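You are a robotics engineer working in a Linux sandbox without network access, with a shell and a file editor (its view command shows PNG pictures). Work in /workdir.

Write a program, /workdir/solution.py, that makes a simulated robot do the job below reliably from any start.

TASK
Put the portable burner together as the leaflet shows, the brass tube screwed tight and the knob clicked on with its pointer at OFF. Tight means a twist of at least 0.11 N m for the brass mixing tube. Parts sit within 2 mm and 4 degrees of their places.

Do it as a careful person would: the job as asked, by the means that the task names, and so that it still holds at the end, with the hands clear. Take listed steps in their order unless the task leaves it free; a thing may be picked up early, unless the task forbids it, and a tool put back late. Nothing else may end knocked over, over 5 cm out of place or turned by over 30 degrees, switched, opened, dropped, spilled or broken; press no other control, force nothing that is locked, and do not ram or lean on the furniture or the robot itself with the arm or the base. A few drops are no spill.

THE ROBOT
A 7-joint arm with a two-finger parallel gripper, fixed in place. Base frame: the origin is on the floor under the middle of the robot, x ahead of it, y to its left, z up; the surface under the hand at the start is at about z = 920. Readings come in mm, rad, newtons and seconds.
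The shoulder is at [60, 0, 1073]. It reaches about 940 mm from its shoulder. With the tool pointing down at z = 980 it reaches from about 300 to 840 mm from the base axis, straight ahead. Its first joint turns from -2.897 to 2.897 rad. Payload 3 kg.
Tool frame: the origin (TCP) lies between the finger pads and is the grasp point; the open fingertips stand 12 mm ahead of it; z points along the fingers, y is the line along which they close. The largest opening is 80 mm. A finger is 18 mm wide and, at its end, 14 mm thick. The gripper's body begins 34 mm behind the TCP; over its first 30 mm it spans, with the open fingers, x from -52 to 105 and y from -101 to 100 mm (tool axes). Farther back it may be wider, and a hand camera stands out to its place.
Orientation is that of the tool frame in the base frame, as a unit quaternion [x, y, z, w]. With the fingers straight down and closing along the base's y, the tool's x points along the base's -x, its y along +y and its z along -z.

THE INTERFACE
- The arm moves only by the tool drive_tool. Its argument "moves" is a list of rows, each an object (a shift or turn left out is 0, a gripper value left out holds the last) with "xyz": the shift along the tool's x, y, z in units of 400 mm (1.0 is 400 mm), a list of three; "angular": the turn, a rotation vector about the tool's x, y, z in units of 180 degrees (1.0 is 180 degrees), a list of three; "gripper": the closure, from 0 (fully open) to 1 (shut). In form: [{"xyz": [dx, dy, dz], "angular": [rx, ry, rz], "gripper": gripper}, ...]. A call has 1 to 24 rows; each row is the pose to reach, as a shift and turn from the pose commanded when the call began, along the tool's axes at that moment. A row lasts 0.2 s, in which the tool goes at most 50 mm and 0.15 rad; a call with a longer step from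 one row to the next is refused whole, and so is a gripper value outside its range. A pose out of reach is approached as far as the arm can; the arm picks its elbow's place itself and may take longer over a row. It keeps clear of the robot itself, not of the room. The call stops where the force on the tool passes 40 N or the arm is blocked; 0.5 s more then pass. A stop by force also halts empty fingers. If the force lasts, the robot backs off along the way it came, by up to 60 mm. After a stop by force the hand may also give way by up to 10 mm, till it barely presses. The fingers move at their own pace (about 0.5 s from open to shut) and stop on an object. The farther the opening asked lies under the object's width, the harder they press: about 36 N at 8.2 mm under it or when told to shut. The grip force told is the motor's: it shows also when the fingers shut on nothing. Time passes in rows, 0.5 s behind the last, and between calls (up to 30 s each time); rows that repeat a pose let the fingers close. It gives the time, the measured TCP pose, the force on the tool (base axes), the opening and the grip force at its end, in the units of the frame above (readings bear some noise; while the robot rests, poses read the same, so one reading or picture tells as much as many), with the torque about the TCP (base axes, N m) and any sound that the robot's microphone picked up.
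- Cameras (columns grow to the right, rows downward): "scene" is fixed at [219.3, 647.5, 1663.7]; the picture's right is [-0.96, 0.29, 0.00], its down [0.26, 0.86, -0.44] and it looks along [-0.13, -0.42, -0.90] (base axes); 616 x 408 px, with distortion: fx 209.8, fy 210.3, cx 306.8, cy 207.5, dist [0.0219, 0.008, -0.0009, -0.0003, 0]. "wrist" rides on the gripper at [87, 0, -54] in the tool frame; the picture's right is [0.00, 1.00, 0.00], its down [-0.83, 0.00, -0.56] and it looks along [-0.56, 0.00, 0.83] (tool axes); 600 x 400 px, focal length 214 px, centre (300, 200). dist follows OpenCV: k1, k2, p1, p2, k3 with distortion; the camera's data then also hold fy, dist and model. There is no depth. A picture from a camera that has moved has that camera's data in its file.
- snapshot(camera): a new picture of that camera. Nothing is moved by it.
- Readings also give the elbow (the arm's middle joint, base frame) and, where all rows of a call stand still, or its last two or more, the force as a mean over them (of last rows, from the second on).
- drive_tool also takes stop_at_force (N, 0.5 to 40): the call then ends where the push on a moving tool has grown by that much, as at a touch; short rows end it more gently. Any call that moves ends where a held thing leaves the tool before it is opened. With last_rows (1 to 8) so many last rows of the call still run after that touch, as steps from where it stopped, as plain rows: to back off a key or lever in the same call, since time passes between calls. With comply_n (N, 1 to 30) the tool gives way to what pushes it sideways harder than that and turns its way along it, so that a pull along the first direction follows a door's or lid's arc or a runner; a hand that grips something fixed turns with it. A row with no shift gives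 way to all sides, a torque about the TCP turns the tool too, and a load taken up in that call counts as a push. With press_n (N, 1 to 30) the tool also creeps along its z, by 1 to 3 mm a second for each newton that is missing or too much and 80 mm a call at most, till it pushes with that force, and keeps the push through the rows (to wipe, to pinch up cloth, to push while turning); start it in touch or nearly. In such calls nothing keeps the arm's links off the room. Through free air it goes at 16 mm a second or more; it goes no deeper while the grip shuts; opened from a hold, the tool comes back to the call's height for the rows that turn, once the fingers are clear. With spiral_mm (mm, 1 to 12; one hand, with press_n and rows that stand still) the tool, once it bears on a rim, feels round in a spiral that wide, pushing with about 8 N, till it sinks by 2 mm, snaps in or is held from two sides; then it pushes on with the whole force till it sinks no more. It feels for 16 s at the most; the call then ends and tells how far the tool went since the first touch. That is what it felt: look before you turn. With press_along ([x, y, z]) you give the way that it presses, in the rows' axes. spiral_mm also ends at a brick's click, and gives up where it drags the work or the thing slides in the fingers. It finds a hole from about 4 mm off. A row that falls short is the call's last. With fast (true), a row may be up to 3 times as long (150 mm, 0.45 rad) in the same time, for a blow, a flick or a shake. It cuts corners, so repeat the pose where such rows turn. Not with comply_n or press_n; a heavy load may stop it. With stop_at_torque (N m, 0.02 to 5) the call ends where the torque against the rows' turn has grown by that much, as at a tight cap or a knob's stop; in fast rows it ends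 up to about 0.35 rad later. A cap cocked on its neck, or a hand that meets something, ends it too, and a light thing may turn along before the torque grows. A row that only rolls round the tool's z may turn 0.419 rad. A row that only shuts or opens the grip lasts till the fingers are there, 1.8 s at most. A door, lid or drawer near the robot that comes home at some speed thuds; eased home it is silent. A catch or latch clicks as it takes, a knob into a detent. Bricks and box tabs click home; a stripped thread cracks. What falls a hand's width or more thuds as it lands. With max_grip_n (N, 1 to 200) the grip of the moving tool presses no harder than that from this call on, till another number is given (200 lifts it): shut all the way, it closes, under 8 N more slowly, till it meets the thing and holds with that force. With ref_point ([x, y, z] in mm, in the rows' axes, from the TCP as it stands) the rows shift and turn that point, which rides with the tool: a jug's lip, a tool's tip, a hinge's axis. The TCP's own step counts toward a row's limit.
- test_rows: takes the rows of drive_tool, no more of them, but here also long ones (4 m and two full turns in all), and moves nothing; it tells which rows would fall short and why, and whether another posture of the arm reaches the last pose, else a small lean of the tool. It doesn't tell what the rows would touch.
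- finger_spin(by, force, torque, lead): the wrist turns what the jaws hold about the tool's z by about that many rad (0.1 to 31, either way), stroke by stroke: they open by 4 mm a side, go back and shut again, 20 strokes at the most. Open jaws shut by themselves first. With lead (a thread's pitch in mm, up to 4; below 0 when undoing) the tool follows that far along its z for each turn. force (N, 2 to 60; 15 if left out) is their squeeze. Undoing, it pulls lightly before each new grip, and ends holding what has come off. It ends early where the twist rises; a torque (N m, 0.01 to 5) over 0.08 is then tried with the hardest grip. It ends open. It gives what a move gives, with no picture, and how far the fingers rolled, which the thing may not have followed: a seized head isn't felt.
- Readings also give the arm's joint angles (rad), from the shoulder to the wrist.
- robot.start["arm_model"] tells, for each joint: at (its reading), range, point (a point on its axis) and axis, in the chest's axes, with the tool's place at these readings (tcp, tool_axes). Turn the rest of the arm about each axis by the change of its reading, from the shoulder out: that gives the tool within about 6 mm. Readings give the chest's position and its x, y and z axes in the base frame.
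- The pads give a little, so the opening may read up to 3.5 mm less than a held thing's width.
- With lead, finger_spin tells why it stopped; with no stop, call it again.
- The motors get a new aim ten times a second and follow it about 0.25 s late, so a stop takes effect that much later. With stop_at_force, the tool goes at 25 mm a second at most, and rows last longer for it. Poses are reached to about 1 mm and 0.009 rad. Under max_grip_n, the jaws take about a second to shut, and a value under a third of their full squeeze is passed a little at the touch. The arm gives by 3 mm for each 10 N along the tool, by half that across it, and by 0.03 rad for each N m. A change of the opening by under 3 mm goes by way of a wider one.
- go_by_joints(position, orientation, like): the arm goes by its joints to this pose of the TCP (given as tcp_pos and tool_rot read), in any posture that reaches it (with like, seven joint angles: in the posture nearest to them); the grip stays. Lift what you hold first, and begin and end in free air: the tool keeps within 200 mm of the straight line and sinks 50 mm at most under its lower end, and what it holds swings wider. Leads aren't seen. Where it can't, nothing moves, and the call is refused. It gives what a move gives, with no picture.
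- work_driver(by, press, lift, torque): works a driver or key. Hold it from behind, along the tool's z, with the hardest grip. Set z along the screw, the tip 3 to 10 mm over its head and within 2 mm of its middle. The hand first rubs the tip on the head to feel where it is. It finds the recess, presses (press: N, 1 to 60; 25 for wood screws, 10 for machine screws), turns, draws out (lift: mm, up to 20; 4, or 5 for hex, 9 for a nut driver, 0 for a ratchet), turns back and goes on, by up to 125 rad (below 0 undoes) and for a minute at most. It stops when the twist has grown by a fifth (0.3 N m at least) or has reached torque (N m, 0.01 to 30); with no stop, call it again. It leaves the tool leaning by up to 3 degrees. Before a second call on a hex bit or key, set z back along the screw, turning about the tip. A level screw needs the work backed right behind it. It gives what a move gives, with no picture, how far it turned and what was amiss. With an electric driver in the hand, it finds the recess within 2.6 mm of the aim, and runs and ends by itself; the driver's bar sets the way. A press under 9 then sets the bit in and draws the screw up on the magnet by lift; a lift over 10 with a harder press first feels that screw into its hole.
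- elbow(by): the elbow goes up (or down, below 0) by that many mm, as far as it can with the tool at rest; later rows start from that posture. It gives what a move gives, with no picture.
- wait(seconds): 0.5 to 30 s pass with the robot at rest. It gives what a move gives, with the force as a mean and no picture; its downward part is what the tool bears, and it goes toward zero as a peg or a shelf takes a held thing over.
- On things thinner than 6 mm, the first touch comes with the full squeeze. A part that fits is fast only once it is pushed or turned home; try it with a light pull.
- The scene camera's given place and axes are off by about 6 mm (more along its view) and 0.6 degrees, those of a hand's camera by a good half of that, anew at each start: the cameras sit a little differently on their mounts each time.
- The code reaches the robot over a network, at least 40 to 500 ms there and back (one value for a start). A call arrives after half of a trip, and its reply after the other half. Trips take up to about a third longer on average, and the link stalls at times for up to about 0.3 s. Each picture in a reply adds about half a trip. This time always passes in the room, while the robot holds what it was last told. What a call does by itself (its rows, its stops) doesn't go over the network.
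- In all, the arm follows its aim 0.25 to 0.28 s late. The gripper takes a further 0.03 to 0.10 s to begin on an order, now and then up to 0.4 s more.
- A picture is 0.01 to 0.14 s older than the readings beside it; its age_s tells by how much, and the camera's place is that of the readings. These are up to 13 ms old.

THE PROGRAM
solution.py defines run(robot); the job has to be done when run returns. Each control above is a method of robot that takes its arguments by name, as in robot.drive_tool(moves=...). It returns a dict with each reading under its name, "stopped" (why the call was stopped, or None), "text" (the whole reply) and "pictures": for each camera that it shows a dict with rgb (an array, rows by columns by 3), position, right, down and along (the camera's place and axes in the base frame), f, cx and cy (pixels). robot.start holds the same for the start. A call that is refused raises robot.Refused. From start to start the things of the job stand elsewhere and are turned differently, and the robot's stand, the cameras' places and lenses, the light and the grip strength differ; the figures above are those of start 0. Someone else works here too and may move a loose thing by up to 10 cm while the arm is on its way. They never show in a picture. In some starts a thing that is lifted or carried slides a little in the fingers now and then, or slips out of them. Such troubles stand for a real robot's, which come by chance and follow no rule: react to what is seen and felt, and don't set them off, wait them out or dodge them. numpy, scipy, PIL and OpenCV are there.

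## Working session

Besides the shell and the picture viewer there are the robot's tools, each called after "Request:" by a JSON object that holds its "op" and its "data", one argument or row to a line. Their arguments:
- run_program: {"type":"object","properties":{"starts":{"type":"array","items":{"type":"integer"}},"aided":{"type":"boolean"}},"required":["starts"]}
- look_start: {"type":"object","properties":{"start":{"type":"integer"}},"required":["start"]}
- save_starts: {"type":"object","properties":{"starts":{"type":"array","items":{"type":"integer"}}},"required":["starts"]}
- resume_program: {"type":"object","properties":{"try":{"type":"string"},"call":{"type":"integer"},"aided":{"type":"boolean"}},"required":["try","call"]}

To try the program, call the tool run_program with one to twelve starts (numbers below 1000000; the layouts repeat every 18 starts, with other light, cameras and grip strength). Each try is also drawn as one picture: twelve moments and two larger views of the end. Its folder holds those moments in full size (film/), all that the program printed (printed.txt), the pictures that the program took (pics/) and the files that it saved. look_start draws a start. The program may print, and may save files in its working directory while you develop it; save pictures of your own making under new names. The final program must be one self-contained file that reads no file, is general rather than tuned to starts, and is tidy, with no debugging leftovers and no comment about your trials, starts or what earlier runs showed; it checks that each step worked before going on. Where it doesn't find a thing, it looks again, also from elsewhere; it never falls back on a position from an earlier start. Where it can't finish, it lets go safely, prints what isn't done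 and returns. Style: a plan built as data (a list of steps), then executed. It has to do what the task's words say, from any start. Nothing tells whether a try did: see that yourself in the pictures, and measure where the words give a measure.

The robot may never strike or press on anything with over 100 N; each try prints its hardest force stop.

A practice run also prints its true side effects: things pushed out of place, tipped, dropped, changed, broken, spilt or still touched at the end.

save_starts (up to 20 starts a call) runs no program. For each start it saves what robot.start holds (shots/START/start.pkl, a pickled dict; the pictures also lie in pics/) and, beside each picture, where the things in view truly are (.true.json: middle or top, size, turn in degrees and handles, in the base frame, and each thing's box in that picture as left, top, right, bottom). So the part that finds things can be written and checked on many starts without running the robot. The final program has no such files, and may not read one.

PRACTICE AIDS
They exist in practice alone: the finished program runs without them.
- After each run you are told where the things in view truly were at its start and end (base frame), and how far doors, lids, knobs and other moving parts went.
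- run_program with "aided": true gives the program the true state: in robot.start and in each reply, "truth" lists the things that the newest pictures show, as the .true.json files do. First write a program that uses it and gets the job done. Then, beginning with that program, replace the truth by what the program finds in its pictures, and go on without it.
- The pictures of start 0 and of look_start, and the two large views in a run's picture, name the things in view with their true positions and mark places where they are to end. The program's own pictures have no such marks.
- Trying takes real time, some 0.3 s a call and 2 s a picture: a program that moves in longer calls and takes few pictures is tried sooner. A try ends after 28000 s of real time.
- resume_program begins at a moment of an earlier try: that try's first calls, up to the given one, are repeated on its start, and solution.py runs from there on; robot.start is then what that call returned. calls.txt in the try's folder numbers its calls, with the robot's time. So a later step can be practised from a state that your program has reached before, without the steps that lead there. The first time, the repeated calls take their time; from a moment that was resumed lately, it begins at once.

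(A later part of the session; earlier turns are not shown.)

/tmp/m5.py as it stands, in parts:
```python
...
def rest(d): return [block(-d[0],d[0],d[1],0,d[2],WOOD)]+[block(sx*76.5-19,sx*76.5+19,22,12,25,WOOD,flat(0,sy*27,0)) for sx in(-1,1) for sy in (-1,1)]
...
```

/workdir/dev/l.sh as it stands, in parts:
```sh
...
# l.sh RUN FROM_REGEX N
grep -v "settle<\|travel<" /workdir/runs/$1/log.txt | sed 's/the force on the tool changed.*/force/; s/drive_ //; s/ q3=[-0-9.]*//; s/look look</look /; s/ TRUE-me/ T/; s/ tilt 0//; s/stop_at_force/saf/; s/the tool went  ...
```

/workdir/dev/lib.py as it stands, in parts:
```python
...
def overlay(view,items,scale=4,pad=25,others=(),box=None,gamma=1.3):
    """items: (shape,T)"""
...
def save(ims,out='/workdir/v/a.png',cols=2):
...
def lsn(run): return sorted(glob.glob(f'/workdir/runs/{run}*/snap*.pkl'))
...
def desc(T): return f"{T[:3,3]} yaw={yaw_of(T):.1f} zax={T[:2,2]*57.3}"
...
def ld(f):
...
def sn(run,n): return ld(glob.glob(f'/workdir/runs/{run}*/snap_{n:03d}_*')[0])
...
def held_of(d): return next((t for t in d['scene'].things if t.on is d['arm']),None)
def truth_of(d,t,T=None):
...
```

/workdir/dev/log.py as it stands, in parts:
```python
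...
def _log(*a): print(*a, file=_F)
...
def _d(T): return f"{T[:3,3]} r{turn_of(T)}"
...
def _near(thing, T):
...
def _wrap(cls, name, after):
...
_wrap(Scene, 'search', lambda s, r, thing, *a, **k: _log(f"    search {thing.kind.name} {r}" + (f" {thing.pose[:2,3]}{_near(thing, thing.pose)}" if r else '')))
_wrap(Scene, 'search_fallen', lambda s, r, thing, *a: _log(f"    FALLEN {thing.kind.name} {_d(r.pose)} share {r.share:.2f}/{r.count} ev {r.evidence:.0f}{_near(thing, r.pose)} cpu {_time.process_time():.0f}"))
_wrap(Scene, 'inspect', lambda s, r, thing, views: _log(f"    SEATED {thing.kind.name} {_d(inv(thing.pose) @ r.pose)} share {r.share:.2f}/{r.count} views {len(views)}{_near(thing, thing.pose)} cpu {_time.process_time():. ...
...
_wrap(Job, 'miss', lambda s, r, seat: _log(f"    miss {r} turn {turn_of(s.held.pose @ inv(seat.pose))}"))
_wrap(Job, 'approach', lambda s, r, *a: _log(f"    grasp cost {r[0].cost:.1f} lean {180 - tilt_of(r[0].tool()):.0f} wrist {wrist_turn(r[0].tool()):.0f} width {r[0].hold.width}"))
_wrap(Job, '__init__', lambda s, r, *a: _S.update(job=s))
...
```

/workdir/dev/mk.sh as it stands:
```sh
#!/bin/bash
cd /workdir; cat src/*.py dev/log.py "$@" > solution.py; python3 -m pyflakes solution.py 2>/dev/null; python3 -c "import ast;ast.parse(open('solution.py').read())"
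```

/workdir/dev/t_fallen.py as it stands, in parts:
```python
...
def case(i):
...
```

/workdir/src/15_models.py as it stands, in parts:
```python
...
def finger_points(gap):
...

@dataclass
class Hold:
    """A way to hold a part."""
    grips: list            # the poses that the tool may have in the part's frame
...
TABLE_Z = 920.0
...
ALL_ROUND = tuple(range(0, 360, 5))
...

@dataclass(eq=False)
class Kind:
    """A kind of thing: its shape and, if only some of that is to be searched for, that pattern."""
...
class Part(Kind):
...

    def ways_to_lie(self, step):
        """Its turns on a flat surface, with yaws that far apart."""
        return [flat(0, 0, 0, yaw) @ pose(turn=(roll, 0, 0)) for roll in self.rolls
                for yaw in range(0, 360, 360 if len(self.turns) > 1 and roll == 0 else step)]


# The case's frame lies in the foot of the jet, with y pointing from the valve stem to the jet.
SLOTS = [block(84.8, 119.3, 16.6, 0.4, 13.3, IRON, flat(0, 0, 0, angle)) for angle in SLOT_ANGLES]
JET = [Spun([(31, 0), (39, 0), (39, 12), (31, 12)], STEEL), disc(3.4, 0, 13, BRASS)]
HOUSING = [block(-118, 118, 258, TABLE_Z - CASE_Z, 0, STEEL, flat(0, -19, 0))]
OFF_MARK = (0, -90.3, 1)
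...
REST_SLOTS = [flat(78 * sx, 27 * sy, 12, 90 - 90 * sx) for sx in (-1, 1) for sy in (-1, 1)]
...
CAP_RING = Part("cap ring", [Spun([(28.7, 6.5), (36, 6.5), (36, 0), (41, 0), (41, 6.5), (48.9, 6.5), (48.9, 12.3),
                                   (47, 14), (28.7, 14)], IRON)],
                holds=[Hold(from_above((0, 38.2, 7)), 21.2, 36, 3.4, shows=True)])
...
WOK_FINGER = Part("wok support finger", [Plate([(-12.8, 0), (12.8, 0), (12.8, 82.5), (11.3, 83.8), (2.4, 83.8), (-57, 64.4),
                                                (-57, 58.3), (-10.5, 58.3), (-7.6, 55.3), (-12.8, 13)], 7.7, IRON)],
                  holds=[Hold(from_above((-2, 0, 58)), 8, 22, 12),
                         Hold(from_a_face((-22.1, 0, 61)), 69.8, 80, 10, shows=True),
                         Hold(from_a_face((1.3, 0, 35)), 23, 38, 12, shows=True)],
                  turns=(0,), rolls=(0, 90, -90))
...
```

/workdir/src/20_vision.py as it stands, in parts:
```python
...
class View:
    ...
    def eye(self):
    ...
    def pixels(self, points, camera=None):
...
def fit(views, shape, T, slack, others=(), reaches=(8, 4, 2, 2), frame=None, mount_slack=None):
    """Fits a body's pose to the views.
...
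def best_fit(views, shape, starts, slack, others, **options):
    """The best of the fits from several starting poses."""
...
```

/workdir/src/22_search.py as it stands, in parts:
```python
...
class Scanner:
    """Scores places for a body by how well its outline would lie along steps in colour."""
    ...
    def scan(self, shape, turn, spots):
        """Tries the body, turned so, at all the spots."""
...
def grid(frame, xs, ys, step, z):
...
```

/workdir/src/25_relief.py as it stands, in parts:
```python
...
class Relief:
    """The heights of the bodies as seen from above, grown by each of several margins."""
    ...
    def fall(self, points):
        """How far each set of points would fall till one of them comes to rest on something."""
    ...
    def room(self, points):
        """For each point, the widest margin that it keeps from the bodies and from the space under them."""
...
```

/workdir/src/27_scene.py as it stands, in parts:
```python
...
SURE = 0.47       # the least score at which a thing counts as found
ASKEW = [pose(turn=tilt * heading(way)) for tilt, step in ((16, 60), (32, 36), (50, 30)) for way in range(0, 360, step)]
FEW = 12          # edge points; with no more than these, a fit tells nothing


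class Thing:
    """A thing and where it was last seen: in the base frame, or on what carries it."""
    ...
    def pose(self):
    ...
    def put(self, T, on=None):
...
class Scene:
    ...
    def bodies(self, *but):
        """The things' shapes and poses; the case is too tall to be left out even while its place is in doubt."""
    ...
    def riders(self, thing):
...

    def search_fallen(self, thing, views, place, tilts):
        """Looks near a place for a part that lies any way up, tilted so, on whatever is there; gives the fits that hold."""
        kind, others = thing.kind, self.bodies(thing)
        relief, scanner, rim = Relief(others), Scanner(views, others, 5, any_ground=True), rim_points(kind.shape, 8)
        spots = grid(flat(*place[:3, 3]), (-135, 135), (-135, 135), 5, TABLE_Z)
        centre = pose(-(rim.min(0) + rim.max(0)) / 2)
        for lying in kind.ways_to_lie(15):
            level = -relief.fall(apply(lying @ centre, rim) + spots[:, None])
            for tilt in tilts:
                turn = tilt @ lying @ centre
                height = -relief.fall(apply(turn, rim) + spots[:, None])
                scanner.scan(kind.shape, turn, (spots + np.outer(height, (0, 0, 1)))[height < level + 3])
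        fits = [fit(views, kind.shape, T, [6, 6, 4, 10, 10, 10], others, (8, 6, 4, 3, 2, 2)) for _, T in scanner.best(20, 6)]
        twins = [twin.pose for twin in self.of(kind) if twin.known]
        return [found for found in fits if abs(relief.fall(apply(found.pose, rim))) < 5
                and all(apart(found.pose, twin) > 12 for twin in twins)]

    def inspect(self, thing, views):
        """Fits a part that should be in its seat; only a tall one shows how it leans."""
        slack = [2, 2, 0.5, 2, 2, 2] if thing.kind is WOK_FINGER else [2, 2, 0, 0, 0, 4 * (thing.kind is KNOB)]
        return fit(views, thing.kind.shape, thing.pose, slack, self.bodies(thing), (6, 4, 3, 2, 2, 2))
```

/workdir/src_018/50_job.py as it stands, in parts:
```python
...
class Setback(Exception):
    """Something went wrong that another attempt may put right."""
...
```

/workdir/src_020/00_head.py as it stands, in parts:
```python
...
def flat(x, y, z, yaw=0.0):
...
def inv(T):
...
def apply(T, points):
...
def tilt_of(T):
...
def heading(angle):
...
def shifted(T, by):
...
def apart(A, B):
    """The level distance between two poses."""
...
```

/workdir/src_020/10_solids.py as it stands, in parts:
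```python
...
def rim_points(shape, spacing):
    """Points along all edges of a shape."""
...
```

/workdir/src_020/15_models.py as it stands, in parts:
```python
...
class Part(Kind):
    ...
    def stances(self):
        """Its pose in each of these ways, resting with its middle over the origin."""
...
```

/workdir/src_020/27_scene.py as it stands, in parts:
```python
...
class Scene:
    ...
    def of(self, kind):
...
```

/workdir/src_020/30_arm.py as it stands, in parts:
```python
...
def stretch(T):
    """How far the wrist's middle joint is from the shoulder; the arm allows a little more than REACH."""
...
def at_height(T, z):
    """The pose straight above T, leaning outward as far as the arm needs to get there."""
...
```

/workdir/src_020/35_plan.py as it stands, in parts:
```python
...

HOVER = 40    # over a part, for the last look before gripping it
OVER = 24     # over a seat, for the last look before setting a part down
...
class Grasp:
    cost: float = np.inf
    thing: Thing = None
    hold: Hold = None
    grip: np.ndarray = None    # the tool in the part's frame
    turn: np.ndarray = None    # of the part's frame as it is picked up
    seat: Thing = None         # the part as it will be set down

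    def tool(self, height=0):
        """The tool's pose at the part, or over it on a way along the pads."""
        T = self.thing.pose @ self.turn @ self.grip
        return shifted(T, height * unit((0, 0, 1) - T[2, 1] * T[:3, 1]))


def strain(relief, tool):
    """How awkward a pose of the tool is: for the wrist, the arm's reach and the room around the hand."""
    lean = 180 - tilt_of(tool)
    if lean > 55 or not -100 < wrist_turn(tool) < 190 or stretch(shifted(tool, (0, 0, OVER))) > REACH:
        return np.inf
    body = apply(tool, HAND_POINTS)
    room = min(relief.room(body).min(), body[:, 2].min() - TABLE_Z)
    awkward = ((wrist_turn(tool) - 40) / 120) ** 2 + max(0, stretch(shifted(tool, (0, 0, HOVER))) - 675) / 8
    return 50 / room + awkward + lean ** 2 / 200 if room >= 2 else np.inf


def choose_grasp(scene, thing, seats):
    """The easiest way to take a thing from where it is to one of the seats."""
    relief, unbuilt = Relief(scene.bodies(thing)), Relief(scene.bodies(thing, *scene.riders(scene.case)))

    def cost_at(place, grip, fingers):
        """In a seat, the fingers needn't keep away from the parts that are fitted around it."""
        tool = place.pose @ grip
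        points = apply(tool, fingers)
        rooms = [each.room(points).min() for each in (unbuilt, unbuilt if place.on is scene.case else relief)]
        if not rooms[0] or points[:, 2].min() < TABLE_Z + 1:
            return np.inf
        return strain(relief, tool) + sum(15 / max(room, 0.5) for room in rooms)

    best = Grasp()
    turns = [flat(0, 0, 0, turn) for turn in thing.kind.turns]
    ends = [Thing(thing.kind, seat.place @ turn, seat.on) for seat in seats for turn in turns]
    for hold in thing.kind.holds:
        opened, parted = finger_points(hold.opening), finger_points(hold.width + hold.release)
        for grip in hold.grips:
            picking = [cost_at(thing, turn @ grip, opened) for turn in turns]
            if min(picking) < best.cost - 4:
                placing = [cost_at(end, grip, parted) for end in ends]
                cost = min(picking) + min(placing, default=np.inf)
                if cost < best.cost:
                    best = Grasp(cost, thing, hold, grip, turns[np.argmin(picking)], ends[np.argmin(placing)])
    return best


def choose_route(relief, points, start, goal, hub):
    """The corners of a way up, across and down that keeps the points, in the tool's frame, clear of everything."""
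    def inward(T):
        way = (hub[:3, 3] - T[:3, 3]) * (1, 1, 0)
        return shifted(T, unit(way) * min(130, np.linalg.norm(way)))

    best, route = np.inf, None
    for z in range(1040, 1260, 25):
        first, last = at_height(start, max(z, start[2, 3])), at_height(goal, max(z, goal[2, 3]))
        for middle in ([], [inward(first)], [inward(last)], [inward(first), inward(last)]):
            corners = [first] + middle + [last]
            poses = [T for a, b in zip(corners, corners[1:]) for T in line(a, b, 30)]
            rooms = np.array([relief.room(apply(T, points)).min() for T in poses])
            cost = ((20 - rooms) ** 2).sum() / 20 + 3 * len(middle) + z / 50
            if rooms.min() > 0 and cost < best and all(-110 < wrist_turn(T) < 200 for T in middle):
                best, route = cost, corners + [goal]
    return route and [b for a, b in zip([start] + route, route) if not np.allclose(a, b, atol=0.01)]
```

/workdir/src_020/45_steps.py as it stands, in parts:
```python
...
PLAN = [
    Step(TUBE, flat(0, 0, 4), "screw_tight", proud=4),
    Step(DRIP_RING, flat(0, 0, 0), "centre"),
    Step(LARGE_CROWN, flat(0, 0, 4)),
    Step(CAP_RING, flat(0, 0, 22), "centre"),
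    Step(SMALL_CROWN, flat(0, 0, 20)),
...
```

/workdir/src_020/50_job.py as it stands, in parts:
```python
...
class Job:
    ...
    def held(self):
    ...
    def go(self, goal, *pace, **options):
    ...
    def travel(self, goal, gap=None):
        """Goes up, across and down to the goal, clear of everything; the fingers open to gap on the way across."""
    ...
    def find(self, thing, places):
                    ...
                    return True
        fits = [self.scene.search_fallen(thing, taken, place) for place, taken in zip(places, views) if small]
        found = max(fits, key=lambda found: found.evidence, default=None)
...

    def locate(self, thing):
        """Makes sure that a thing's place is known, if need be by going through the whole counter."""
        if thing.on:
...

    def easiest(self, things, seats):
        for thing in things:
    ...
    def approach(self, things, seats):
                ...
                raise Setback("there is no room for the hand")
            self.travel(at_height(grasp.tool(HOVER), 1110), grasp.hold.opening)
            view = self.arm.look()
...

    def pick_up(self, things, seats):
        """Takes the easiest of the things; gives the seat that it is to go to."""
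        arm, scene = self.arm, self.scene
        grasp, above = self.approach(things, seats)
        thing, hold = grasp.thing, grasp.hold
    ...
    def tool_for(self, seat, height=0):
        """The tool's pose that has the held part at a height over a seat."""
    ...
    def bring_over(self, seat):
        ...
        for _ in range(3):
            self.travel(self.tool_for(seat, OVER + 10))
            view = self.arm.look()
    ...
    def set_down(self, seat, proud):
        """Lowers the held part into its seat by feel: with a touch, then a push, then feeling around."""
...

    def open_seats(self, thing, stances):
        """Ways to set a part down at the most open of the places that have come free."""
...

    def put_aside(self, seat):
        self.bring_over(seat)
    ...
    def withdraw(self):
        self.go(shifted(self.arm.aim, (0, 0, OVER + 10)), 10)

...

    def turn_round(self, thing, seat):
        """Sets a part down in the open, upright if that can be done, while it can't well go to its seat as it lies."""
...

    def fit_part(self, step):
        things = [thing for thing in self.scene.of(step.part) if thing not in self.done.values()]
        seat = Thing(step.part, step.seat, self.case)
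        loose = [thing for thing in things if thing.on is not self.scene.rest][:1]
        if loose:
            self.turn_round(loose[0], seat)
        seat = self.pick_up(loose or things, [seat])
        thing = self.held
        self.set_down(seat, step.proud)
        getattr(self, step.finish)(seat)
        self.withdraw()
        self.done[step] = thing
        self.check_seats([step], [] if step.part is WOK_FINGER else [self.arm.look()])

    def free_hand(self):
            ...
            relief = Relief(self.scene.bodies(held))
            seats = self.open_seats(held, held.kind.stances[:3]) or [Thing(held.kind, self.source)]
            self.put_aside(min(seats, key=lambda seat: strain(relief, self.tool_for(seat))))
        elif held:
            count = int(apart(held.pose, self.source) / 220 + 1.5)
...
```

```bash
cd /workdir; export OMP_NUM_THREADS=1 OPENBLAS_NUM_THREADS=1
cat > /tmp/a.py <<'E'
exec(open('/workdir/dev/lib.py').read())
ims=[]
for n in (102,104,106):
    d=sn('019_start66',n); v=d['view']; S=d['scene']
    print([ (u['centre'],u['tilt'],u['foot_top_z']) for u in d['truth'] if u['name']=='cap ring'], S.case.pose[:3,3])
    p=v.pixels(S.case.pose[:3,3]); box=np.r_[np.maximum(p-70,0),p+70].astype(int)
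    ims.append(overlay(v,[],box=box,scale=3))
save(ims,cols=3)
E
python3 /tmp/a.py
```

```text
[([454.0, 390.0, 1007.0], 0, [1000.0, 1014.0])] [454.41 390.61 978.  ]
[([454.0, 390.0, 1007.0], 0, [1000.0, 1014.0])] [454.21 390.44 978.  ]
[([454.0, 390.0, 1007.0], 0, [1000.0, 1014.0])] [454.23 390.43 978.  ]
```

View /workdir/v/a.png

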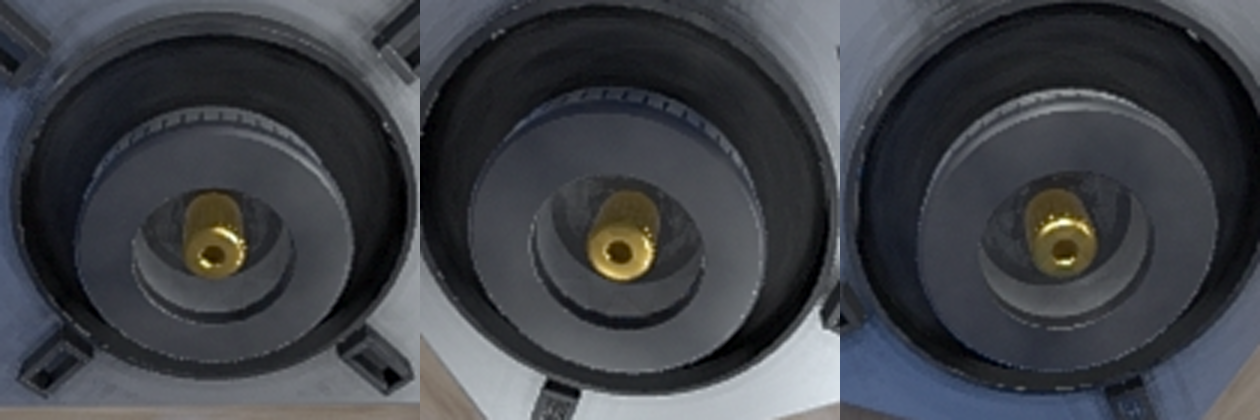

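```bash
cd /workdir; export OMP_NUM_THREADS=1 OPENBLAS_NUM_THREADS=1
cat > /tmp/a.py <<'E'
exec(open('/workdir/dev/lib.py').read())
D=[sn('019_start66',n) for n in (102,104,106)]; V=[d['view'] for d in D]; S=D[-1]['scene']
t=S.of(CAP_RING)[0]; print(t.place, t.on is S.case); t.leads=[1]; t.on=None
others=S.bodies(t); T=S.case.pose@flat(0,0,22)
f=fit(V,CAP_RING.shape,T,[6,6,4,10,10,10],others,(8,6,4,3,2,2)); print(desc(f.pose),f.share,f.count)
f=fit(V,CAP_RING.shape,T,[2,2,0,0,0,0],others,(8,6,4,3,2,2)); print(desc(f.pose),f.share,f.count)
ims=[overlay(v,[(CAP_RING.shape,T)],others=others,scale=420) for v in V]; save(ims,cols=3)
E
python3 /tmp/a.py
```

```text
[[-0.71 -0.71  0.    0.  ]
 [ 0.71 -0.71  0.    0.  ]
 [ 0.    0.    1.   22.  ]
 [ 0.    0.    0.    1.  ]] True
[ 454.    390.63 1000.35] yaw=-48.0 zax=[-0.05  0.51] 0.9771428571428571 350
[ 454.09  390.78 1000.  ] yaw=-45.0 zax=[0. 0.] 0.9712643678160919 348
```

View /workdir/v/a.png

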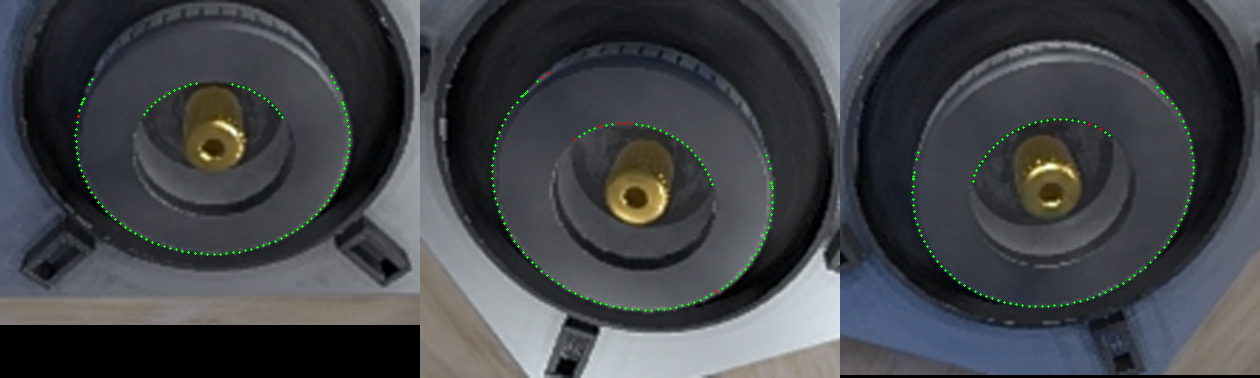

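```bash
cd /workdir; export OMP_NUM_THREADS=1 OPENBLAS_NUM_THREADS=1
cat > /tmp/a.py <<'E'
exec(open('/workdir/dev/lib.py').read())
D=[sn('019_start66',n) for n in (102,104,106)]; V=[d['view'] for d in D]; S=D[-1]['scene']
t=S.of(CAP_RING)[0]; t.leads=[1]; t.on=None
others=S.bodies(t); T=S.case.pose@flat(0,0,22); R=Relief(others); rim=rim_points(CAP_RING.shape,8)
print('fall',R.fall(apply(T,rim)))
old=Scanner.best
def best(s,*a):
    r=old(s,*a)
    for m,P in r[:8]: print(f'{m:.2f}',(P-T)[:3,3])
    return r
Scanner.best=best
F=S.search_fallen(t,V,V[0].tool,[np.eye(4)])
E
python3 /tmp/a.py
```

```text
fall 5.0
0.44 [-3.11  2.88 -0.5 ]
0.36 [ 1.89 -2.12 -0.5 ]
0.34 [-23.11   7.88  -5.  ]
0.33 [ 6.89  2.88 -5.  ]
0.33 [ 1.89  7.88 -5.  ]
0.32 [-23.11 -12.12  -5.  ]
0.30 [-28.11   2.88  -5.  ]
0.30 [-18.11 -17.12  -5.  ]
```

```bash
cd /workdir; python3 dev/drops.py 01; python3 dev/drops.py 02; ls runs | sed 's/_start.*//' | uniq -c | tr '\n' ' '
```

```text
017_start8 lift0  mixing tube [512, -168, 965] - fallen0 setbacks3 
017_start8 lift0 drip ring [421, 294, 1064] [492, 274, 928] yaw -90 -92 tilt 0 fallen0 setbacks2 
017_start8 lift0 cap ring [504, 570, 1040] - fallen0 setbacks0 
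018_start41 lift0 burner crown [588, 54, 1064] [593, 188, 932] yaw -76 -93 tilt 0 fallen0 setbacks1 
018_start50 lift0 cap ring [396, 586, 1040] [448, 439, 927] yaw 5 -8 tilt 0 fallen0 setbacks2 
018_start50 lift0 cap ring [422, 273, 1046] [448, 439, 927] yaw 5 -8 tilt 0 fallen0 setbacks1 
018_start51 lift0 cap ring [356, 437, 1053] [267, 549, 927] yaw -94 -122 tilt 0 fallen0 setbacks5 
018_start51 lift0 burner crown [450, 425, 1092] [560, 460, 934] yaw -23 -7 tilt 0 fallen0 setbacks4 
019_start51 lift11 gas knob [443, 284, 1117] [546, 234, 931] yaw 42 -8 tilt 0 fallen0 setbacks0 
019_start63 lift11 l burner cap [768, -289, 1064] - fallen0 setbacks0 
019_start8 lift5 burner crown [695, -122, 1090] [714, -254, 934] yaw 99 -146 tilt 0 fallen0 setbacks0 
020_start41 lift4 cap ring [581, 543, 1039] [592, 535, 927] yaw 145 154 tilt 0 fallen0 setbacks0 
020_start50 lift11 pport finger [529, 100, 1091] - fallen3 setbacks0 
020_start50 lift18 pport finger [386, 410, 967] - fallen1 setbacks0 
020_start59 lift4 cap ring [580, 542, 959] - fallen0 setbacks0 
020_start62 lift6 l burner cap [472, -336, 1042] - fallen0 setbacks0 
020_start64 lift3 burner crown [321, 450, 1067] [211, 554, 932] yaw 157 143 tilt 0 fallen0 setbacks0 
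020_start8 lift2 drip ring [422, 297, 1065] [403, 303, 928] yaw -90 -91 tilt 0 fallen0 setbacks0 
020_start8 lift5 cap ring [617, 28, 1053] [591, 59, 1013] yaw 92 38 tilt 0 fallen3 setbacks7 STUCK
      1 002       1 003       1 004       1 005       1 006       1 007       1 008       1 009       1 010       1 011       1 012       9 013       9 014       1 015       3 016       6 017      12 018      12 019      12 020 
```

```bash
cd /workdir; grep -n "=====\|SETBACK" runs/020_start50/log.txt | sed -n 1,30p | tr '\n' ';'; echo; awk '/===== wok/{c++} c==4' runs/020_start50/log.txt | grep -v "settle<" | head -48 | sed 's/the force on the tool changed.*/force/; s/drive_ //; s/ q3=[-0-9.]*//' | tr -s ' ' | cut -c1-190
```

```text
28:===== brass mixing tube;64:===== drip ring;102:===== large burner crown;134:===== cap ring;170:===== small burner crown;202:===== small burner cap;234:===== wok support finger;266:===== wok support finger;295:===== wok support finger;327:===== wok support finger;354:SETBACK ("it doesn't go into its place",);362:===== wok support finger;376:SETBACK ('stopped in row 12: the held thing left the tool',);377:===== wok support finger;447:SETBACK ('there is no room for the hand',);448:===== wok support finger;499:SETBACK ('there is no room for the hand',);500:===== wok support finger;550:SETBACK ('there is no room for the hand',);551:===== wok support finger;569:SETBACK ('stopped in row 5: the held thing left the tool',);570:===== wok support finger;616:SETBACK ("the fingers didn't close on it",);617:===== wok support finger;673:SETBACK ('there is no room for the hand',);
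===== wok support finger
207 593.4 travel<approach n13 p=[ 645.1 -338.4 1109.2] F=[-0.4 -1.3 0.1] gap=21.9 
208 look approach<pick_up
 judge finger rest [ 586.8 -281.9] moved 0.9 share 0.91/151 TRUE-me [ 0.2 -0.1 0. ] yaw -1 tilt 0
 grasp cost 8.4 lean 0 wrist -33 width 8
209 595.9 pick_up<fit_part n5 p=[ 645.7 -338.2 1041.5] F=[-0.2 -0.1 0.7] gap=21.9 
210 look pick_up<fit_part
 judge wok support finger [ 646.4 -339.2] moved 0.7 share 0.96/160 TRUE-me [-0.6 0.1 -0. ] yaw -1 tilt 0
211 598.5 pick_up<fit_part n5 p=[ 645.7 -337.6 1022. ] F=[0.7 0.3 0.1] gap=21.9 
212 600.7 pick_up<fit_part n7 {'stop_at_force': 6} p=[ 644.2 -337.3 1001.9] F=[ 1.4 1.1 -0.4] gap=21.9 
214 603.2 open_to<pick_up n1 p=[ 645.8 -336.6 1002.2] F=[ 0. -0.5 0.9] gap=7.7 
215 605.3 draw_up<pick_up n6 {'stop_at_force': 12} p=[ 645.1 -337.3 1022.6] F=[-0.2 -0.3 -0.1] gap=7.5 
216 608.6 travel<bring_over n7 p=[ 643. -336.8 1163.1] F=[ 0.4 0. -2.2] gap=7.5 
217 612.8 travel<bring_over n17 p=[ 541.7 70.9 1164.6] F=[-1.2 0.5 -1.6] gap=7.5 
218 614.7 travel<bring_over n5 p=[ 541.6 71.1 1082.3] F=[ 0.1 -0.6 -1.6] gap=7.5 
219 look bring_over<set_down
 hold [-2.3 0. 70.2] lean [-0.1 0. ] TRUE-me [ -2. -0.5 -22.5] yaw -0 tilt 3
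 judge case [470. -0.] moved 0.2 share 0.82/38 TRUE-me [-0. 0. 0.] yaw -0 tilt 0
220 616.9 set_down<fit_part n6 {'stop_at_force': 4} p=[ 541.9 71.2 1080.4] F=[-0.1 -0.8 0. ] gap=7.5 stopped in row 3: force
221 618.9 draw_up<set_down n6 {'stop_at_force': 12} p=[ 541.1 70.5 1098.9] F=[-0.9 0.5 -2.4] gap=7.5 
222 620.9 travel<bring_over n3 p=[ 540.8 69.5 1081. ] F=[ 0.7 0.3 -1. ] gap=7.5 
223 look bring_over<set_down
 hold [-2.3 0. 70.2] lean [-0.1 0. ] TRUE-me [ -2. -0.1 -23. ] yaw -0 tilt 3
 judge case [470. -0.1] moved 0.1 share 0.95/37 TRUE-me [-0. 0.1 0. ] yaw -0 tilt 0
224 623.6 set_down<fit_part n6 {'stop_at_force': 4} p=[ 540.8 70.1 1068.9] F=[ 0.8 -0.3 0.1] gap=7.5 stopped in row 5: force
225 625.7 draw_up<set_down n6 {'stop_at_force': 12} p=[ 540.3 70.3 1088.5] F=[ 0.4 -0.4 -0.3] gap=7.5 
SETBACK ("it doesn't go into its place",)
226 631.4 travel<bring_over n13 p=[ 386. 450.4 1041. ] F=[ 0.1 0.2 -0.9] gap=7.5 
227 632.8 travel<bring_over n3 p=[ 386.5 448.2 1025.1] F=[-0.2 0.5 -1.4] gap=7.5 
228 look bring_over<put_aside
 hold [-2.3 0. 70.2] lean [-0.1 0. ] TRUE-me [ -1. -1.8 -22.7] yaw 0 tilt 3
229 635.2 put_aside<free_hand n6 {'stop_at_force': 4} p=[ 386. 448. 1010.6] F=[-0.2 0.7 0.4] gap=7.5 stopped in row 6: force
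230 636.5 open_to<let_go n1 p=[ 386. 448. 1010.6] F=[0.4 0.4 0. ] gap=19.7 
231 638.7 withdraw<put_aside n7 p=[ 385.9 448.7 1044. ] F=[0.4 1. 0.3] gap=19.7 
```

```bash
cd /workdir; export OMP_NUM_THREADS=1 OPENBLAS_NUM_THREADS=1
cat > /tmp/a.py <<'E'
exec(open('/workdir/dev/lib.py').read())
ims=[]
fs=[f for f in lsn('020_start50') if 'bring_over' in f]
ns=[int(f.split('snap_')[1][:3]) for f in fs]; print(ns)
for n in (ns[7],ns[8],219,228):
    d=sn('020_start50',n); v=d['view']; S=d['scene']; h=held_of(d)
    p=v.pixels(apply(v.tool,(0,0,35))); box=np.r_[p-(70,90),p+(70,90)].astype(int)
    ims.append(overlay(v,[(h.kind.shape,h.pose)],box=box,scale=2.6,others=S.bodies(h)))
save(ims,cols=4)
E
python3 /tmp/a.py; grep -h "^    hold" -B1 runs/0{18,19,20}*/log.txt | grep "hold \[.* 70\.\|hold \[.* 69\." | sed 's/.*TRUE-me//' | awk '{gsub(/[\[\]]/," "); if ($3<-1.5||$3>1.5||$7>1) print}' | sort | uniq -c | head -30
```

```text
[27, 52, 74, 97, 119, 137, 157, 178, 197, 219, 223, 228, 272, 292, 312, 332, 351, 371, 411, 446, 464]
      1    -0.2   2.9 -11.2  yaw -0 tilt 11
      1    -1.   -1.8 -22.7  yaw 0 tilt 3
      1    -2.   -0.1 -23.   yaw -0 tilt 3
      1    -2.   -0.5 -22.5  yaw -0 tilt 3
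      1    -2.8   3.1 -10.2  yaw 0 tilt 10
      1    -4.    3.7 -11.9  yaw -0 tilt 11
      1    0.8 10.5 -2.9  yaw 0 tilt 0
      1    1.2  0.2 -1.9  yaw 0 tilt 1
      1    8.  -6.  -2.4  yaw 1 tilt 1
      1    8.1 -5.8 -2.3  yaw 1 tilt 1
      1    8.4 -7.1 -2.3  yaw -0 tilt 1
      1   -0.1  0.8 -5.5  yaw -0 tilt 6
      1   -0.2  1.6 -7.4  yaw 1 tilt 6
      1   -0.5  1.6 -7.   yaw 1 tilt 7
      1   -1.4  0.8 -5.1  yaw -0 tilt 4
      1   -1.8  2.2 -5.6  yaw 0 tilt 5
      1   -1.9  2.4 -5.5  yaw 0 tilt 5
      1   -12.6   9.2  -1.1  yaw 1 tilt 3
      1   -2.1  2.4  2.4  yaw -0 tilt 0
      1   -2.2  1.3 -5.4  yaw -0 tilt 4
      1   -2.2  3.2  2.7  yaw 0 tilt 0
      1   -3.1  0.7  0.9  yaw 0 tilt 2
      1   -3.3  0.6  2.1  yaw 0 tilt 0
      1   -4.1  1.   3.   yaw 0 tilt 0
      1   -4.1  3.9  0.1  yaw 0 tilt 2
      1   -4.4  3.1  2.1  yaw 0 tilt 0
      1   -4.7  3.9 -0.   yaw 0 tilt 2
      1   -5.2  4.5 -0.4  yaw 0 tilt 2
      1   -5.3  4.2 -0.4  yaw 0 tilt 2
      1   0.2 2.  2.5  yaw 0 tilt 0
```

View /workdir/v/a.png

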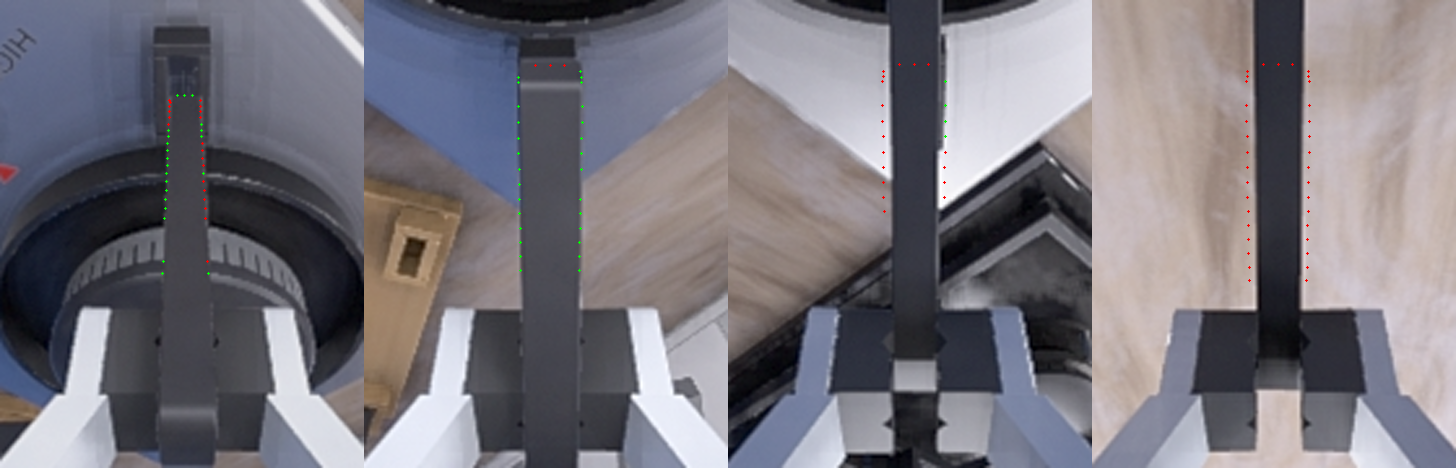

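```bash
cd /workdir; export OMP_NUM_THREADS=1 OPENBLAS_NUM_THREADS=1
cat > dev/t_wokhold.py <<'E'
exec(open('/workdir/dev/lib.py').read())
SL=[pose((0,0,z),(0,turn,0)) for z in (0,5,10,16,22) for turn in (0,-8,8)]
def job(f):
    d=ld(f); h=held_of(d)
    if h is None or h.kind is not WOK_FINGER or not 6<d['gap']<9 or not d['truth']: return None
    v=d['view']; others=d['scene'].bodies(h); u=truth_of(d,h)
    def err(T):
        P=apply(T,rim_points(h.kind.shape,3)); return P[:,2].min()-u['foot_top_z'][0], np.linalg.norm(((P.min(0)+P.max(0))/2-u['centre'])[:2])
    out=[]
    for sl in (SL[:1],SL):
        r=best_fit([v],h.kind.shape,[v.tool@s@h.place for s in sl],[3,0.5,3,1,5,1],others,frame=v.tool)
        m=inv(v.tool)@r.pose@inv(h.place)
        out+= [r.share,r.count,*err(r.pose),tilt_of(r.pose),*(r.pose-h.pose)[:3,3]@v.tool[:3,:3][:,[0,2]]]
    return (f[14:35],int(h.place[0,0]<0),err(h.pose)[0],u['tilt'],*out)
if __name__=='__main__':
    from multiprocessing import Pool
    fs=sorted(f for r in ('018','019','020') for f in glob.glob(f'/workdir/runs/{r}*/snap*bring_over*'))
    with Pool(2) as p: R=[r for r in p.map(job,fs,4) if r]
    pickle.dump(R,open('/tmp/wok.pkl','wb'))
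    for side in (0,1):
        A=np.array([r[2:] for r in R if r[1]==side and abs(r[2])<1.5 and r[3]<2]); print('side',side,len(A))
        for q in (2,50,98): print(np.percentile(A,q,axis=0))
    for r in R:
        if abs(r[2])>=1.5 or r[3]>=2: print(r[0],r[1],np.array(r[2:]).round(1).tolist())
E
time python3 dev/t_wokhold.py
```

```text
side 0 33
[ -0.59   0.     0.47  27.68  -0.65   0.23   0.08  -1.13  -1.92   0.64  33.64 -23.89   0.49   0.22 -10.9   -2.1 ]
[ 0.19  0.    0.74 42.    0.3   0.91  0.59 -0.39 -0.33  0.77 51.   -6.85  2.23  3.44  1.52  5.8 ]
[ 0.99  1.    0.94 87.36  2.43  4.71  2.12  4.82  0.49  0.94 91.8   2.55  8.41 10.05 12.02 22.26]
side 1 66
[-0.32  0.    0.78 14.3  -2.91  0.22  0.12 -2.38 -1.57  0.88 19.6  -9.92  0.15  0.19 -4.77 -1.86]
[ 0.24  0.    0.96 40.    0.36  0.86  0.65  0.22 -0.18  0.98 40.   -0.46  0.89  2.28  1.36 -0.01]
[ 0.78  1.    1.   46.    1.5   4.87  3.33  3.76  2.81  1.   46.    1.31  5.5  11.21 13.84  7.86]
018_start36/snap_199_ 1 [1.1, 4.0, 1.0, 42.0, 1.6, 4.3, 2.3, -1.2, -0.8, 1.0, 43.0, 1.3, 3.5, 3.1, -2.5, -0.7]
018_start36/snap_211_ 1 [1.4, 4.0, 1.0, 44.0, 1.9, 4.2, 1.6, -1.1, -0.7, 1.0, 44.0, 1.9, 4.2, 1.6, -1.1, -0.7]
018_start36/snap_225_ 1 [1.6, 5.0, 1.0, 42.0, 1.0, 2.1, 0.9, 0.1, 0.4, 1.0, 42.0, 1.0, 2.1, 0.9, 0.1, 0.4]
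018_start36/snap_307_ 1 [11.9, 11.0, 0.6, 44.0, 10.4, 4.7, 0.5, 1.3, 1.3, 1.0, 39.0, 10.5, 1.9, 9.4, -10.1, 1.2]
018_start36/snap_321_ 1 [10.5, 10.0, 1.0, 41.0, 8.7, 0.8, 6.0, -8.3, 1.8, 1.0, 41.0, 8.7, 0.8, 6.0, -8.3, 1.8]
018_start36/snap_335_ 1 [11.7, 11.0, 1.0, 41.0, 10.0, 0.1, 5.4, -6.0, 1.8, 1.0, 41.0, 10.0, 0.1, 5.4, -6.0, 1.8]
018_start43/snap_221_ 1 [1.7, 4.0, 0.8, 41.0, 1.9, 3.0, 1.2, -0.6, -0.4, 0.9, 44.0, 1.6, 2.3, 1.9, -1.7, -0.2]
018_start49/snap_243_ 1 [1.2, 7.0, 1.0, 23.0, 0.8, 0.9, 1.0, -1.8, 0.4, 1.0, 23.0, 0.8, 0.9, 1.0, -1.8, 0.4]
018_start49/snap_255_ 1 [1.1, 7.0, 1.0, 23.0, 0.7, 1.0, 1.1, -1.6, 0.4, 1.0, 23.0, 2.2, 1.0, 4.3, -5.6, -1.4]
018_start49/snap_268_ 1 [1.3, 8.0, 0.9, 45.0, 2.8, 0.9, 4.5, -5.7, -1.7, 0.9, 45.0, 2.8, 0.9, 4.5, -5.7, -1.7]
018_start51/snap_307_ 1 [-0.4, 2.0, 0.9, 47.0, -0.4, 1.4, 0.6, -0.6, 0.0, 0.9, 47.0, -0.4, 1.6, 1.0, 0.1, -0.1]
020_start50/snap_219_ 1 [22.4, 3.0, 0.5, 22.0, 21.7, 3.4, 1.1, -2.0, 0.6, 0.9, 29.0, 9.7, 9.8, 10.9, -13.5, 10.3]
020_start50/snap_223_ 1 [23.0, 3.0, 0.7, 23.0, 20.2, 6.4, 5.1, -7.4, 1.6, 0.9, 31.0, -2.2, 1.1, 7.4, 10.7, 23.6]
020_start50/snap_228_ 1 [22.7, 3.0, 0.4, 46.0, 21.2, 2.6, 1.4, -1.1, 1.2, 1.0, 58.0, 2.7, 0.8, 2.7, 0.1, 19.5]
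real	1m53.269s
user	3m34.728s
sys	0m0.553s
```

```bash
cd /workdir; python3 - <<'E'
import re
def sub(f,a,b):
    s=open(f).read(); assert s.count(a)==1,(f,a,s.count(a)); open(f,'w').write(s.replace(a,b))
def between(f,a,b,new):
    s=open(f).read(); i=s.index(a); j=s.index(b,i); open(f,'w').write(s[:i]+new+s[j:])

between('src/15_models.py','    def ways_to_lie','\n\n# The case','''    def ways_to_lie(self, step):
        """Its poses on a flat surface, around the origin, with yaws that far apart."""
        ways = []
        for roll in self.rolls:
            rolled = pose(turn=(roll, 0, 0))
            rim = apply(rolled, rim_points(self.shape, 8))
            centred = shifted(rolled, -rim.min(0) - np.ptp(rim, axis=0) * (0.5, 0.5, 0))
            ways += [flat(0, 0, 0, yaw) @ centred for yaw in range(0, 360, step if len(self.turns) == 1 else 360)]
        return ways
''')

between('src/27_scene.py','    def search_fallen','    def inspect','''    def search_fallen(self, thing, views, place, tilts, seats):
        """Looks around a place for a part that lies on whatever is there, tilted so, or in one of the seats."""
        kind, others = thing.kind, self.bodies(thing)
        relief, scanner, rim = Relief(others), Scanner(views, others, 5, any_ground=True), rim_points(kind.shape, 8)
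        spots = grid(flat(*place[:3, 3]), (-135, 135), (-135, 135), 5, TABLE_Z)
        for lying in kind.ways_to_lie(15):
            level = -relief.fall(apply(lying, rim) + spots[:, None])
            for tilt in tilts:
                height = -relief.fall(apply(tilt @ lying, rim) + spots[:, None])
                scanner.scan(kind.shape, tilt @ lying, (spots + np.outer(height, (0, 0, 1)))[height < level + 3])
        fits = [fit(views, kind.shape, T, [6, 6, 4, 10, 10, 10], others, (8, 6, 4, 3, 2, 2)) for _, T in scanner.best(20, 6)]
        fits = [found for found in fits if abs(relief.fall(apply(found.pose, rim))) < 7]
        fits += [fit(views, kind.shape, T, [2, 2, 1, 2, 2, 2], others) for T in seats]
        twins = [twin.pose for twin in self.of(kind) if twin.known]
        fits = [found for found in fits if found.share > 0.72 and found.evidence > 100
                and all(apart(found.pose, twin) > 12 for twin in twins)]
        if fits:
            thing.put(max(fits, key=lambda found: found.evidence).pose)
        return thing.known

''')
sub('src/27_scene.py','''ASKEW = [pose(turn=tilt * heading(way)) for tilt, step in ((16, 60), (32, 36), (50, 30)) for way in range(0, 360, step)]
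FEW = 12          # edge points; with no more than these, a fit tells nothing
''','''FEW = 12          # edge points; with no more than these, a fit tells nothing
LEVEL = [pose()]
ASKEW = [pose(turn=tilt * heading(way)) for tilt, step in ((16, 60), (32, 36)) for way in range(0, 360, step)]
''')

between('src/35_plan.py','HOVER = 40','\n\n@dataclass','''HOVER = 40    # over a part or a seat, for the last look before going down
DETOUR = 8    # what it costs to set a part down on its way and grip it anew
''')
sub('src/35_plan.py','stretch(shifted(tool, (0, 0, OVER)))','stretch(shifted(tool, (0, 0, HOVER / 2)))')
sub('src/35_plan.py','''    cost: float = np.inf
    thing: Thing = None
    hold: Hold = None
    grip: np.ndarray = None    # the tool in the part's frame
    turn: np.ndarray = None    # of the part's frame as it is picked up
    seat: Thing = None         # the part as it will be set down
''','''    cost: float
    thing: Thing
    hold: Hold
    grip: np.ndarray    # the tool in the part's frame
    turn: np.ndarray    # of the part's frame as it is picked up
    seat: Thing         # the part as it will be set down
''')
between('src/35_plan.py','def choose_grasp','\n\ndef choose_route','''def choose_grasp(scene, thing, seat, stops=()):
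    """The easiest way to take a thing towards its seat: straight there, or by way of one or two of the stops."""
    relief, unbuilt = Relief(scene.bodies(thing)), Relief(scene.bodies(thing, *scene.riders(scene.case)))
    ways = [(hold, grip) for hold in thing.kind.holds for grip in hold.grips]
    turns = [flat(0, 0, 0, turn) for turn in thing.kind.turns]

    def cost(place, grip, fingers):
        """In a seat, the fingers needn't keep away from the parts that are fitted around it."""
        tool = place.pose @ grip
        points = apply(tool, fingers)
        rooms = [each.room(points).min() for each in (unbuilt, unbuilt if place.on is scene.case else relief)]
        if not rooms[0] or points[:, 2].min() < TABLE_Z + 1:
            return np.inf
        return strain(relief, tool) + sum(15 / max(room, 0.5) for room in rooms)

    def costs(places, gap):
        fingers = {hold: finger_points(gap(hold)) for hold in thing.kind.holds}
        return np.array([[[cost(place, turn @ grip, fingers[hold]) for turn in turns] for hold, grip in ways]
                         for place in places])

    ends = [seat, *stops]
    picking = costs([thing, *stops], lambda hold: hold.opening)
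    placing = costs(ends, lambda hold: hold.width + hold.release)
    onward = np.array([0] + [np.inf] * len(stops))
    for _ in range(3):
        totals = picking.min(2)[:, None] + placing.min(2) + onward[:, None]    # by start, end and way
        onward[1:] = DETOUR + totals[1:].min((1, 2))
    end, way = np.unravel_index(totals[0].argmin(), totals[0].shape)
    placed = Thing(thing.kind, ends[end].place @ turns[placing[end, way].argmin()], ends[end].on)
    return Grasp(totals[0].min(), thing, *ways[way], turns[picking[0, way].argmin()], placed)
''')
sub('src/15_models.py','@dataclass\nclass Hold:','@dataclass(eq=False)\nclass Hold:')

f='src/50_job.py'
between(f,'        fits = [self.scene.search_fallen','\n    def locate','''        seats = [self.case.pose @ step.seat for step in PLAN if step.part is thing.kind]
        seats += [self.scene.rest.pose @ slot for slot in REST_SLOTS if thing.kind is WOK_FINGER]
        return small and any(self.scene.search_fallen(thing, taken, place, tilts, seats)
                             for tilts in (LEVEL, ASKEW) for place, taken in zip(places, views))
''')
between(f,'    def easiest','            self.travel(at_height(grasp.tool(HOVER), 1110)','''    def stops(self, thing):
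        """Ways to set a part down at the most open of the places that have come free."""
        relief, rim = Relief(self.scene.bodies(thing)), rim_points(thing.kind.shape, 8)
        around = np.concatenate([radius * heading(ALL_ROUND) for radius in (40, 80, 120)])
        spots = sorted(self.vacated, key=lambda T: -relief.room(apply(T, around)).mean())[:2]
        poses = [flat(*spot[:2, 3], TABLE_Z) @ way for spot in spots for way in thing.kind.ways_to_lie(30)]
        return [Thing(thing.kind, T) for T in poses if relief.room(apply(T, rim)).min() > 0]

    def easiest(self, things, seat):
        """The best grasp on any of the things; if that is an awkward one, a detour is weighed against it."""
        for thing in things:
            self.locate(thing)
        grasp = min((choose_grasp(self.scene, thing, seat) for thing in things), key=lambda grasp: grasp.cost)
        if grasp.cost > 3 * DETOUR:
            grasp = choose_grasp(self.scene, grasp.thing, seat, self.stops(grasp.thing))
        if grasp.cost == np.inf:
            raise Setback("there is no room for the hand")
        return grasp

    def approach(self, things, seat):
        """Goes over the easiest of the things to take to the seat; gives the grasp and a picture."""
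        checked = []
        while True:
            grasp = self.easiest(things, seat)
''')
sub(f,'''    def pick_up(self, things, seats):
        """Takes the easiest of the things; gives the seat that it is to go to."""
        arm, scene = self.arm, self.scene
        grasp, above = self.approach(things, seats)''','''    def pick_up(self, things, seat):
        """Takes the easiest of the things; gives where to set it down: in the seat, or at a stop on the way."""
        arm, scene = self.arm, self.scene
        grasp, above = self.approach(things, seat)''')
sub(f,'self.tool_for(seat, OVER + 10)','self.tool_for(seat, HOVER)')
sub(f,'self.go(shifted(self.arm.aim, (0, 0, OVER + 10)), 10)','self.go(shifted(self.arm.aim, (0, 0, HOVER)), 10)')
between(f,'    def open_seats','    def put_aside','')
between(f,'    def turn_round','        self.set_down(seat, step.proud)','''    def fit_part(self, step):
        things = [thing for thing in self.scene.of(step.part) if thing not in self.done.values()]
        loose = [thing for thing in things if thing.on is not self.scene.rest][:1]
        for _ in range(4):
            seat = self.pick_up(loose or things, Thing(step.part, step.seat, self.case))
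            thing = self.held
            if seat.on is self.case:
                break
            self.put_aside(seat)
            loose = [thing]
        else:
            raise Setback("it can't be gripped as its seat needs")
''')
sub(f,'''            seats = self.open_seats(held, held.kind.stances[:3]) or [Thing(held.kind, self.source)]
            self.put_aside(min(seats, key=lambda seat: strain(relief, self.tool_for(seat))))
''','''            seats = [Thing(held.kind, stop.pose @ flat(0, 0, 0, turn))
                     for stop in self.stops(held) or [Thing(held.kind, self.source)] for turn in held.kind.turns]
            self.put_aside(min(seats, key=lambda seat: strain(relief, self.tool_for(seat))))
''')
sub('dev/log.py','''_wrap(Scene, 'search_fallen', lambda s, r, thing, *a: _log(f"    FALLEN {thing.kind.name} {_d(r.pose)} share {r.share:.2f}/{r.count} ev {r.evidence:.0f}{_near(thing, r.pose)} cpu {_time.process_time():.0f}"))''',
'''_wrap(Scene, 'search_fallen', lambda s, r, thing, *a: _log(f"    FALLEN {thing.kind.name} {r} tilts {len(a[2])} " + (f"{_d(thing.pose)}{_near(thing, thing.pose)}" if r else '') + f" cpu {_time.process_time():.0f}"))''')
sub('dev/log.py','''width {r[0].hold.width}"))''','''width {r[0].hold.width} {'stop' if r[0].seat.on is None else ''} cpu {_time.process_time():.0f}"))''')
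E
grep -n "OVER\b" src/*.py; cat dev/t_plan.py
```

```text
src/35_plan.py:3:HOVER = 40    # over a part or a seat, for the last look before going down
src/35_plan.py:25:    if lean > 55 or not -100 < wrist_turn(tool) < 190 or stretch(shifted(tool, (0, 0, HOVER / 2))) > REACH:
src/35_plan.py:29:    awkward = ((wrist_turn(tool) - 40) / 120) ** 2 + max(0, stretch(shifted(tool, (0, 0, HOVER))) - 675) / 8
src/50_job.py:163:            self.travel(at_height(grasp.tool(HOVER), 1110), grasp.hold.opening)
src/50_job.py:178:        self.go(grasp.tool(HOVER))
src/50_job.py:187:        self.go(grasp.tool(HOVER - 20), 12)
src/50_job.py:249:            self.travel(self.tool_for(seat, HOVER))
src/50_job.py:291:        self.go(shifted(self.arm.aim, (0, 0, HOVER)), 10)
exec(open('/workdir/dev/lib.py').read())
def scene(s):
    S=Scene(); L=layout(s)
    for t,(n,p) in zip(S.things,load(f'/workdir/dev/scene{s}.pkl')): t.place=p
    S.rest.place=L['finger rest']
    return S
def job(s):
    S=scene(s); out=[]; done=[]; t0=time.process_time()
    for st in PLAN:
        kind=st.part; seat=Thing(kind,st.seat,S.case)
        g=min([choose_grasp(S,t,[seat]) for t in S.of(kind) if t not in done],key=lambda g:g.cost)
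        if g.thing is None:
            t=[t for t in S.of(kind) if t not in done][0]
            out.append("NONE"); done.append(t); t.put(seat.pose,S.case); continue
        t=g.thing; P=g.seat.pose@g.grip; r=Relief(S.bodies(t))
        out.append(f"{g.cost:2.0f}/{180-tilt_of(g.tool()):.0f}/{r.room(apply(P,finger_points(g.hold.width+g.hold.release))).min()}"+('*' if g.hold is not kind.holds[0] else ''))
        done.append(t); t.put(g.seat.pose,S.case)
    return f"{s%18:2d} "+' '.join(f'{o:8s}' for o in out)+f" {time.process_time()-t0:.0f}s"
if __name__=='__main__':
  from multiprocessing import Pool
  with Pool(2) as p:
    for r in p.imap(job,[int(a) for a in sys.argv[1:]] or range(18,36)): print(r,flush=True)
```

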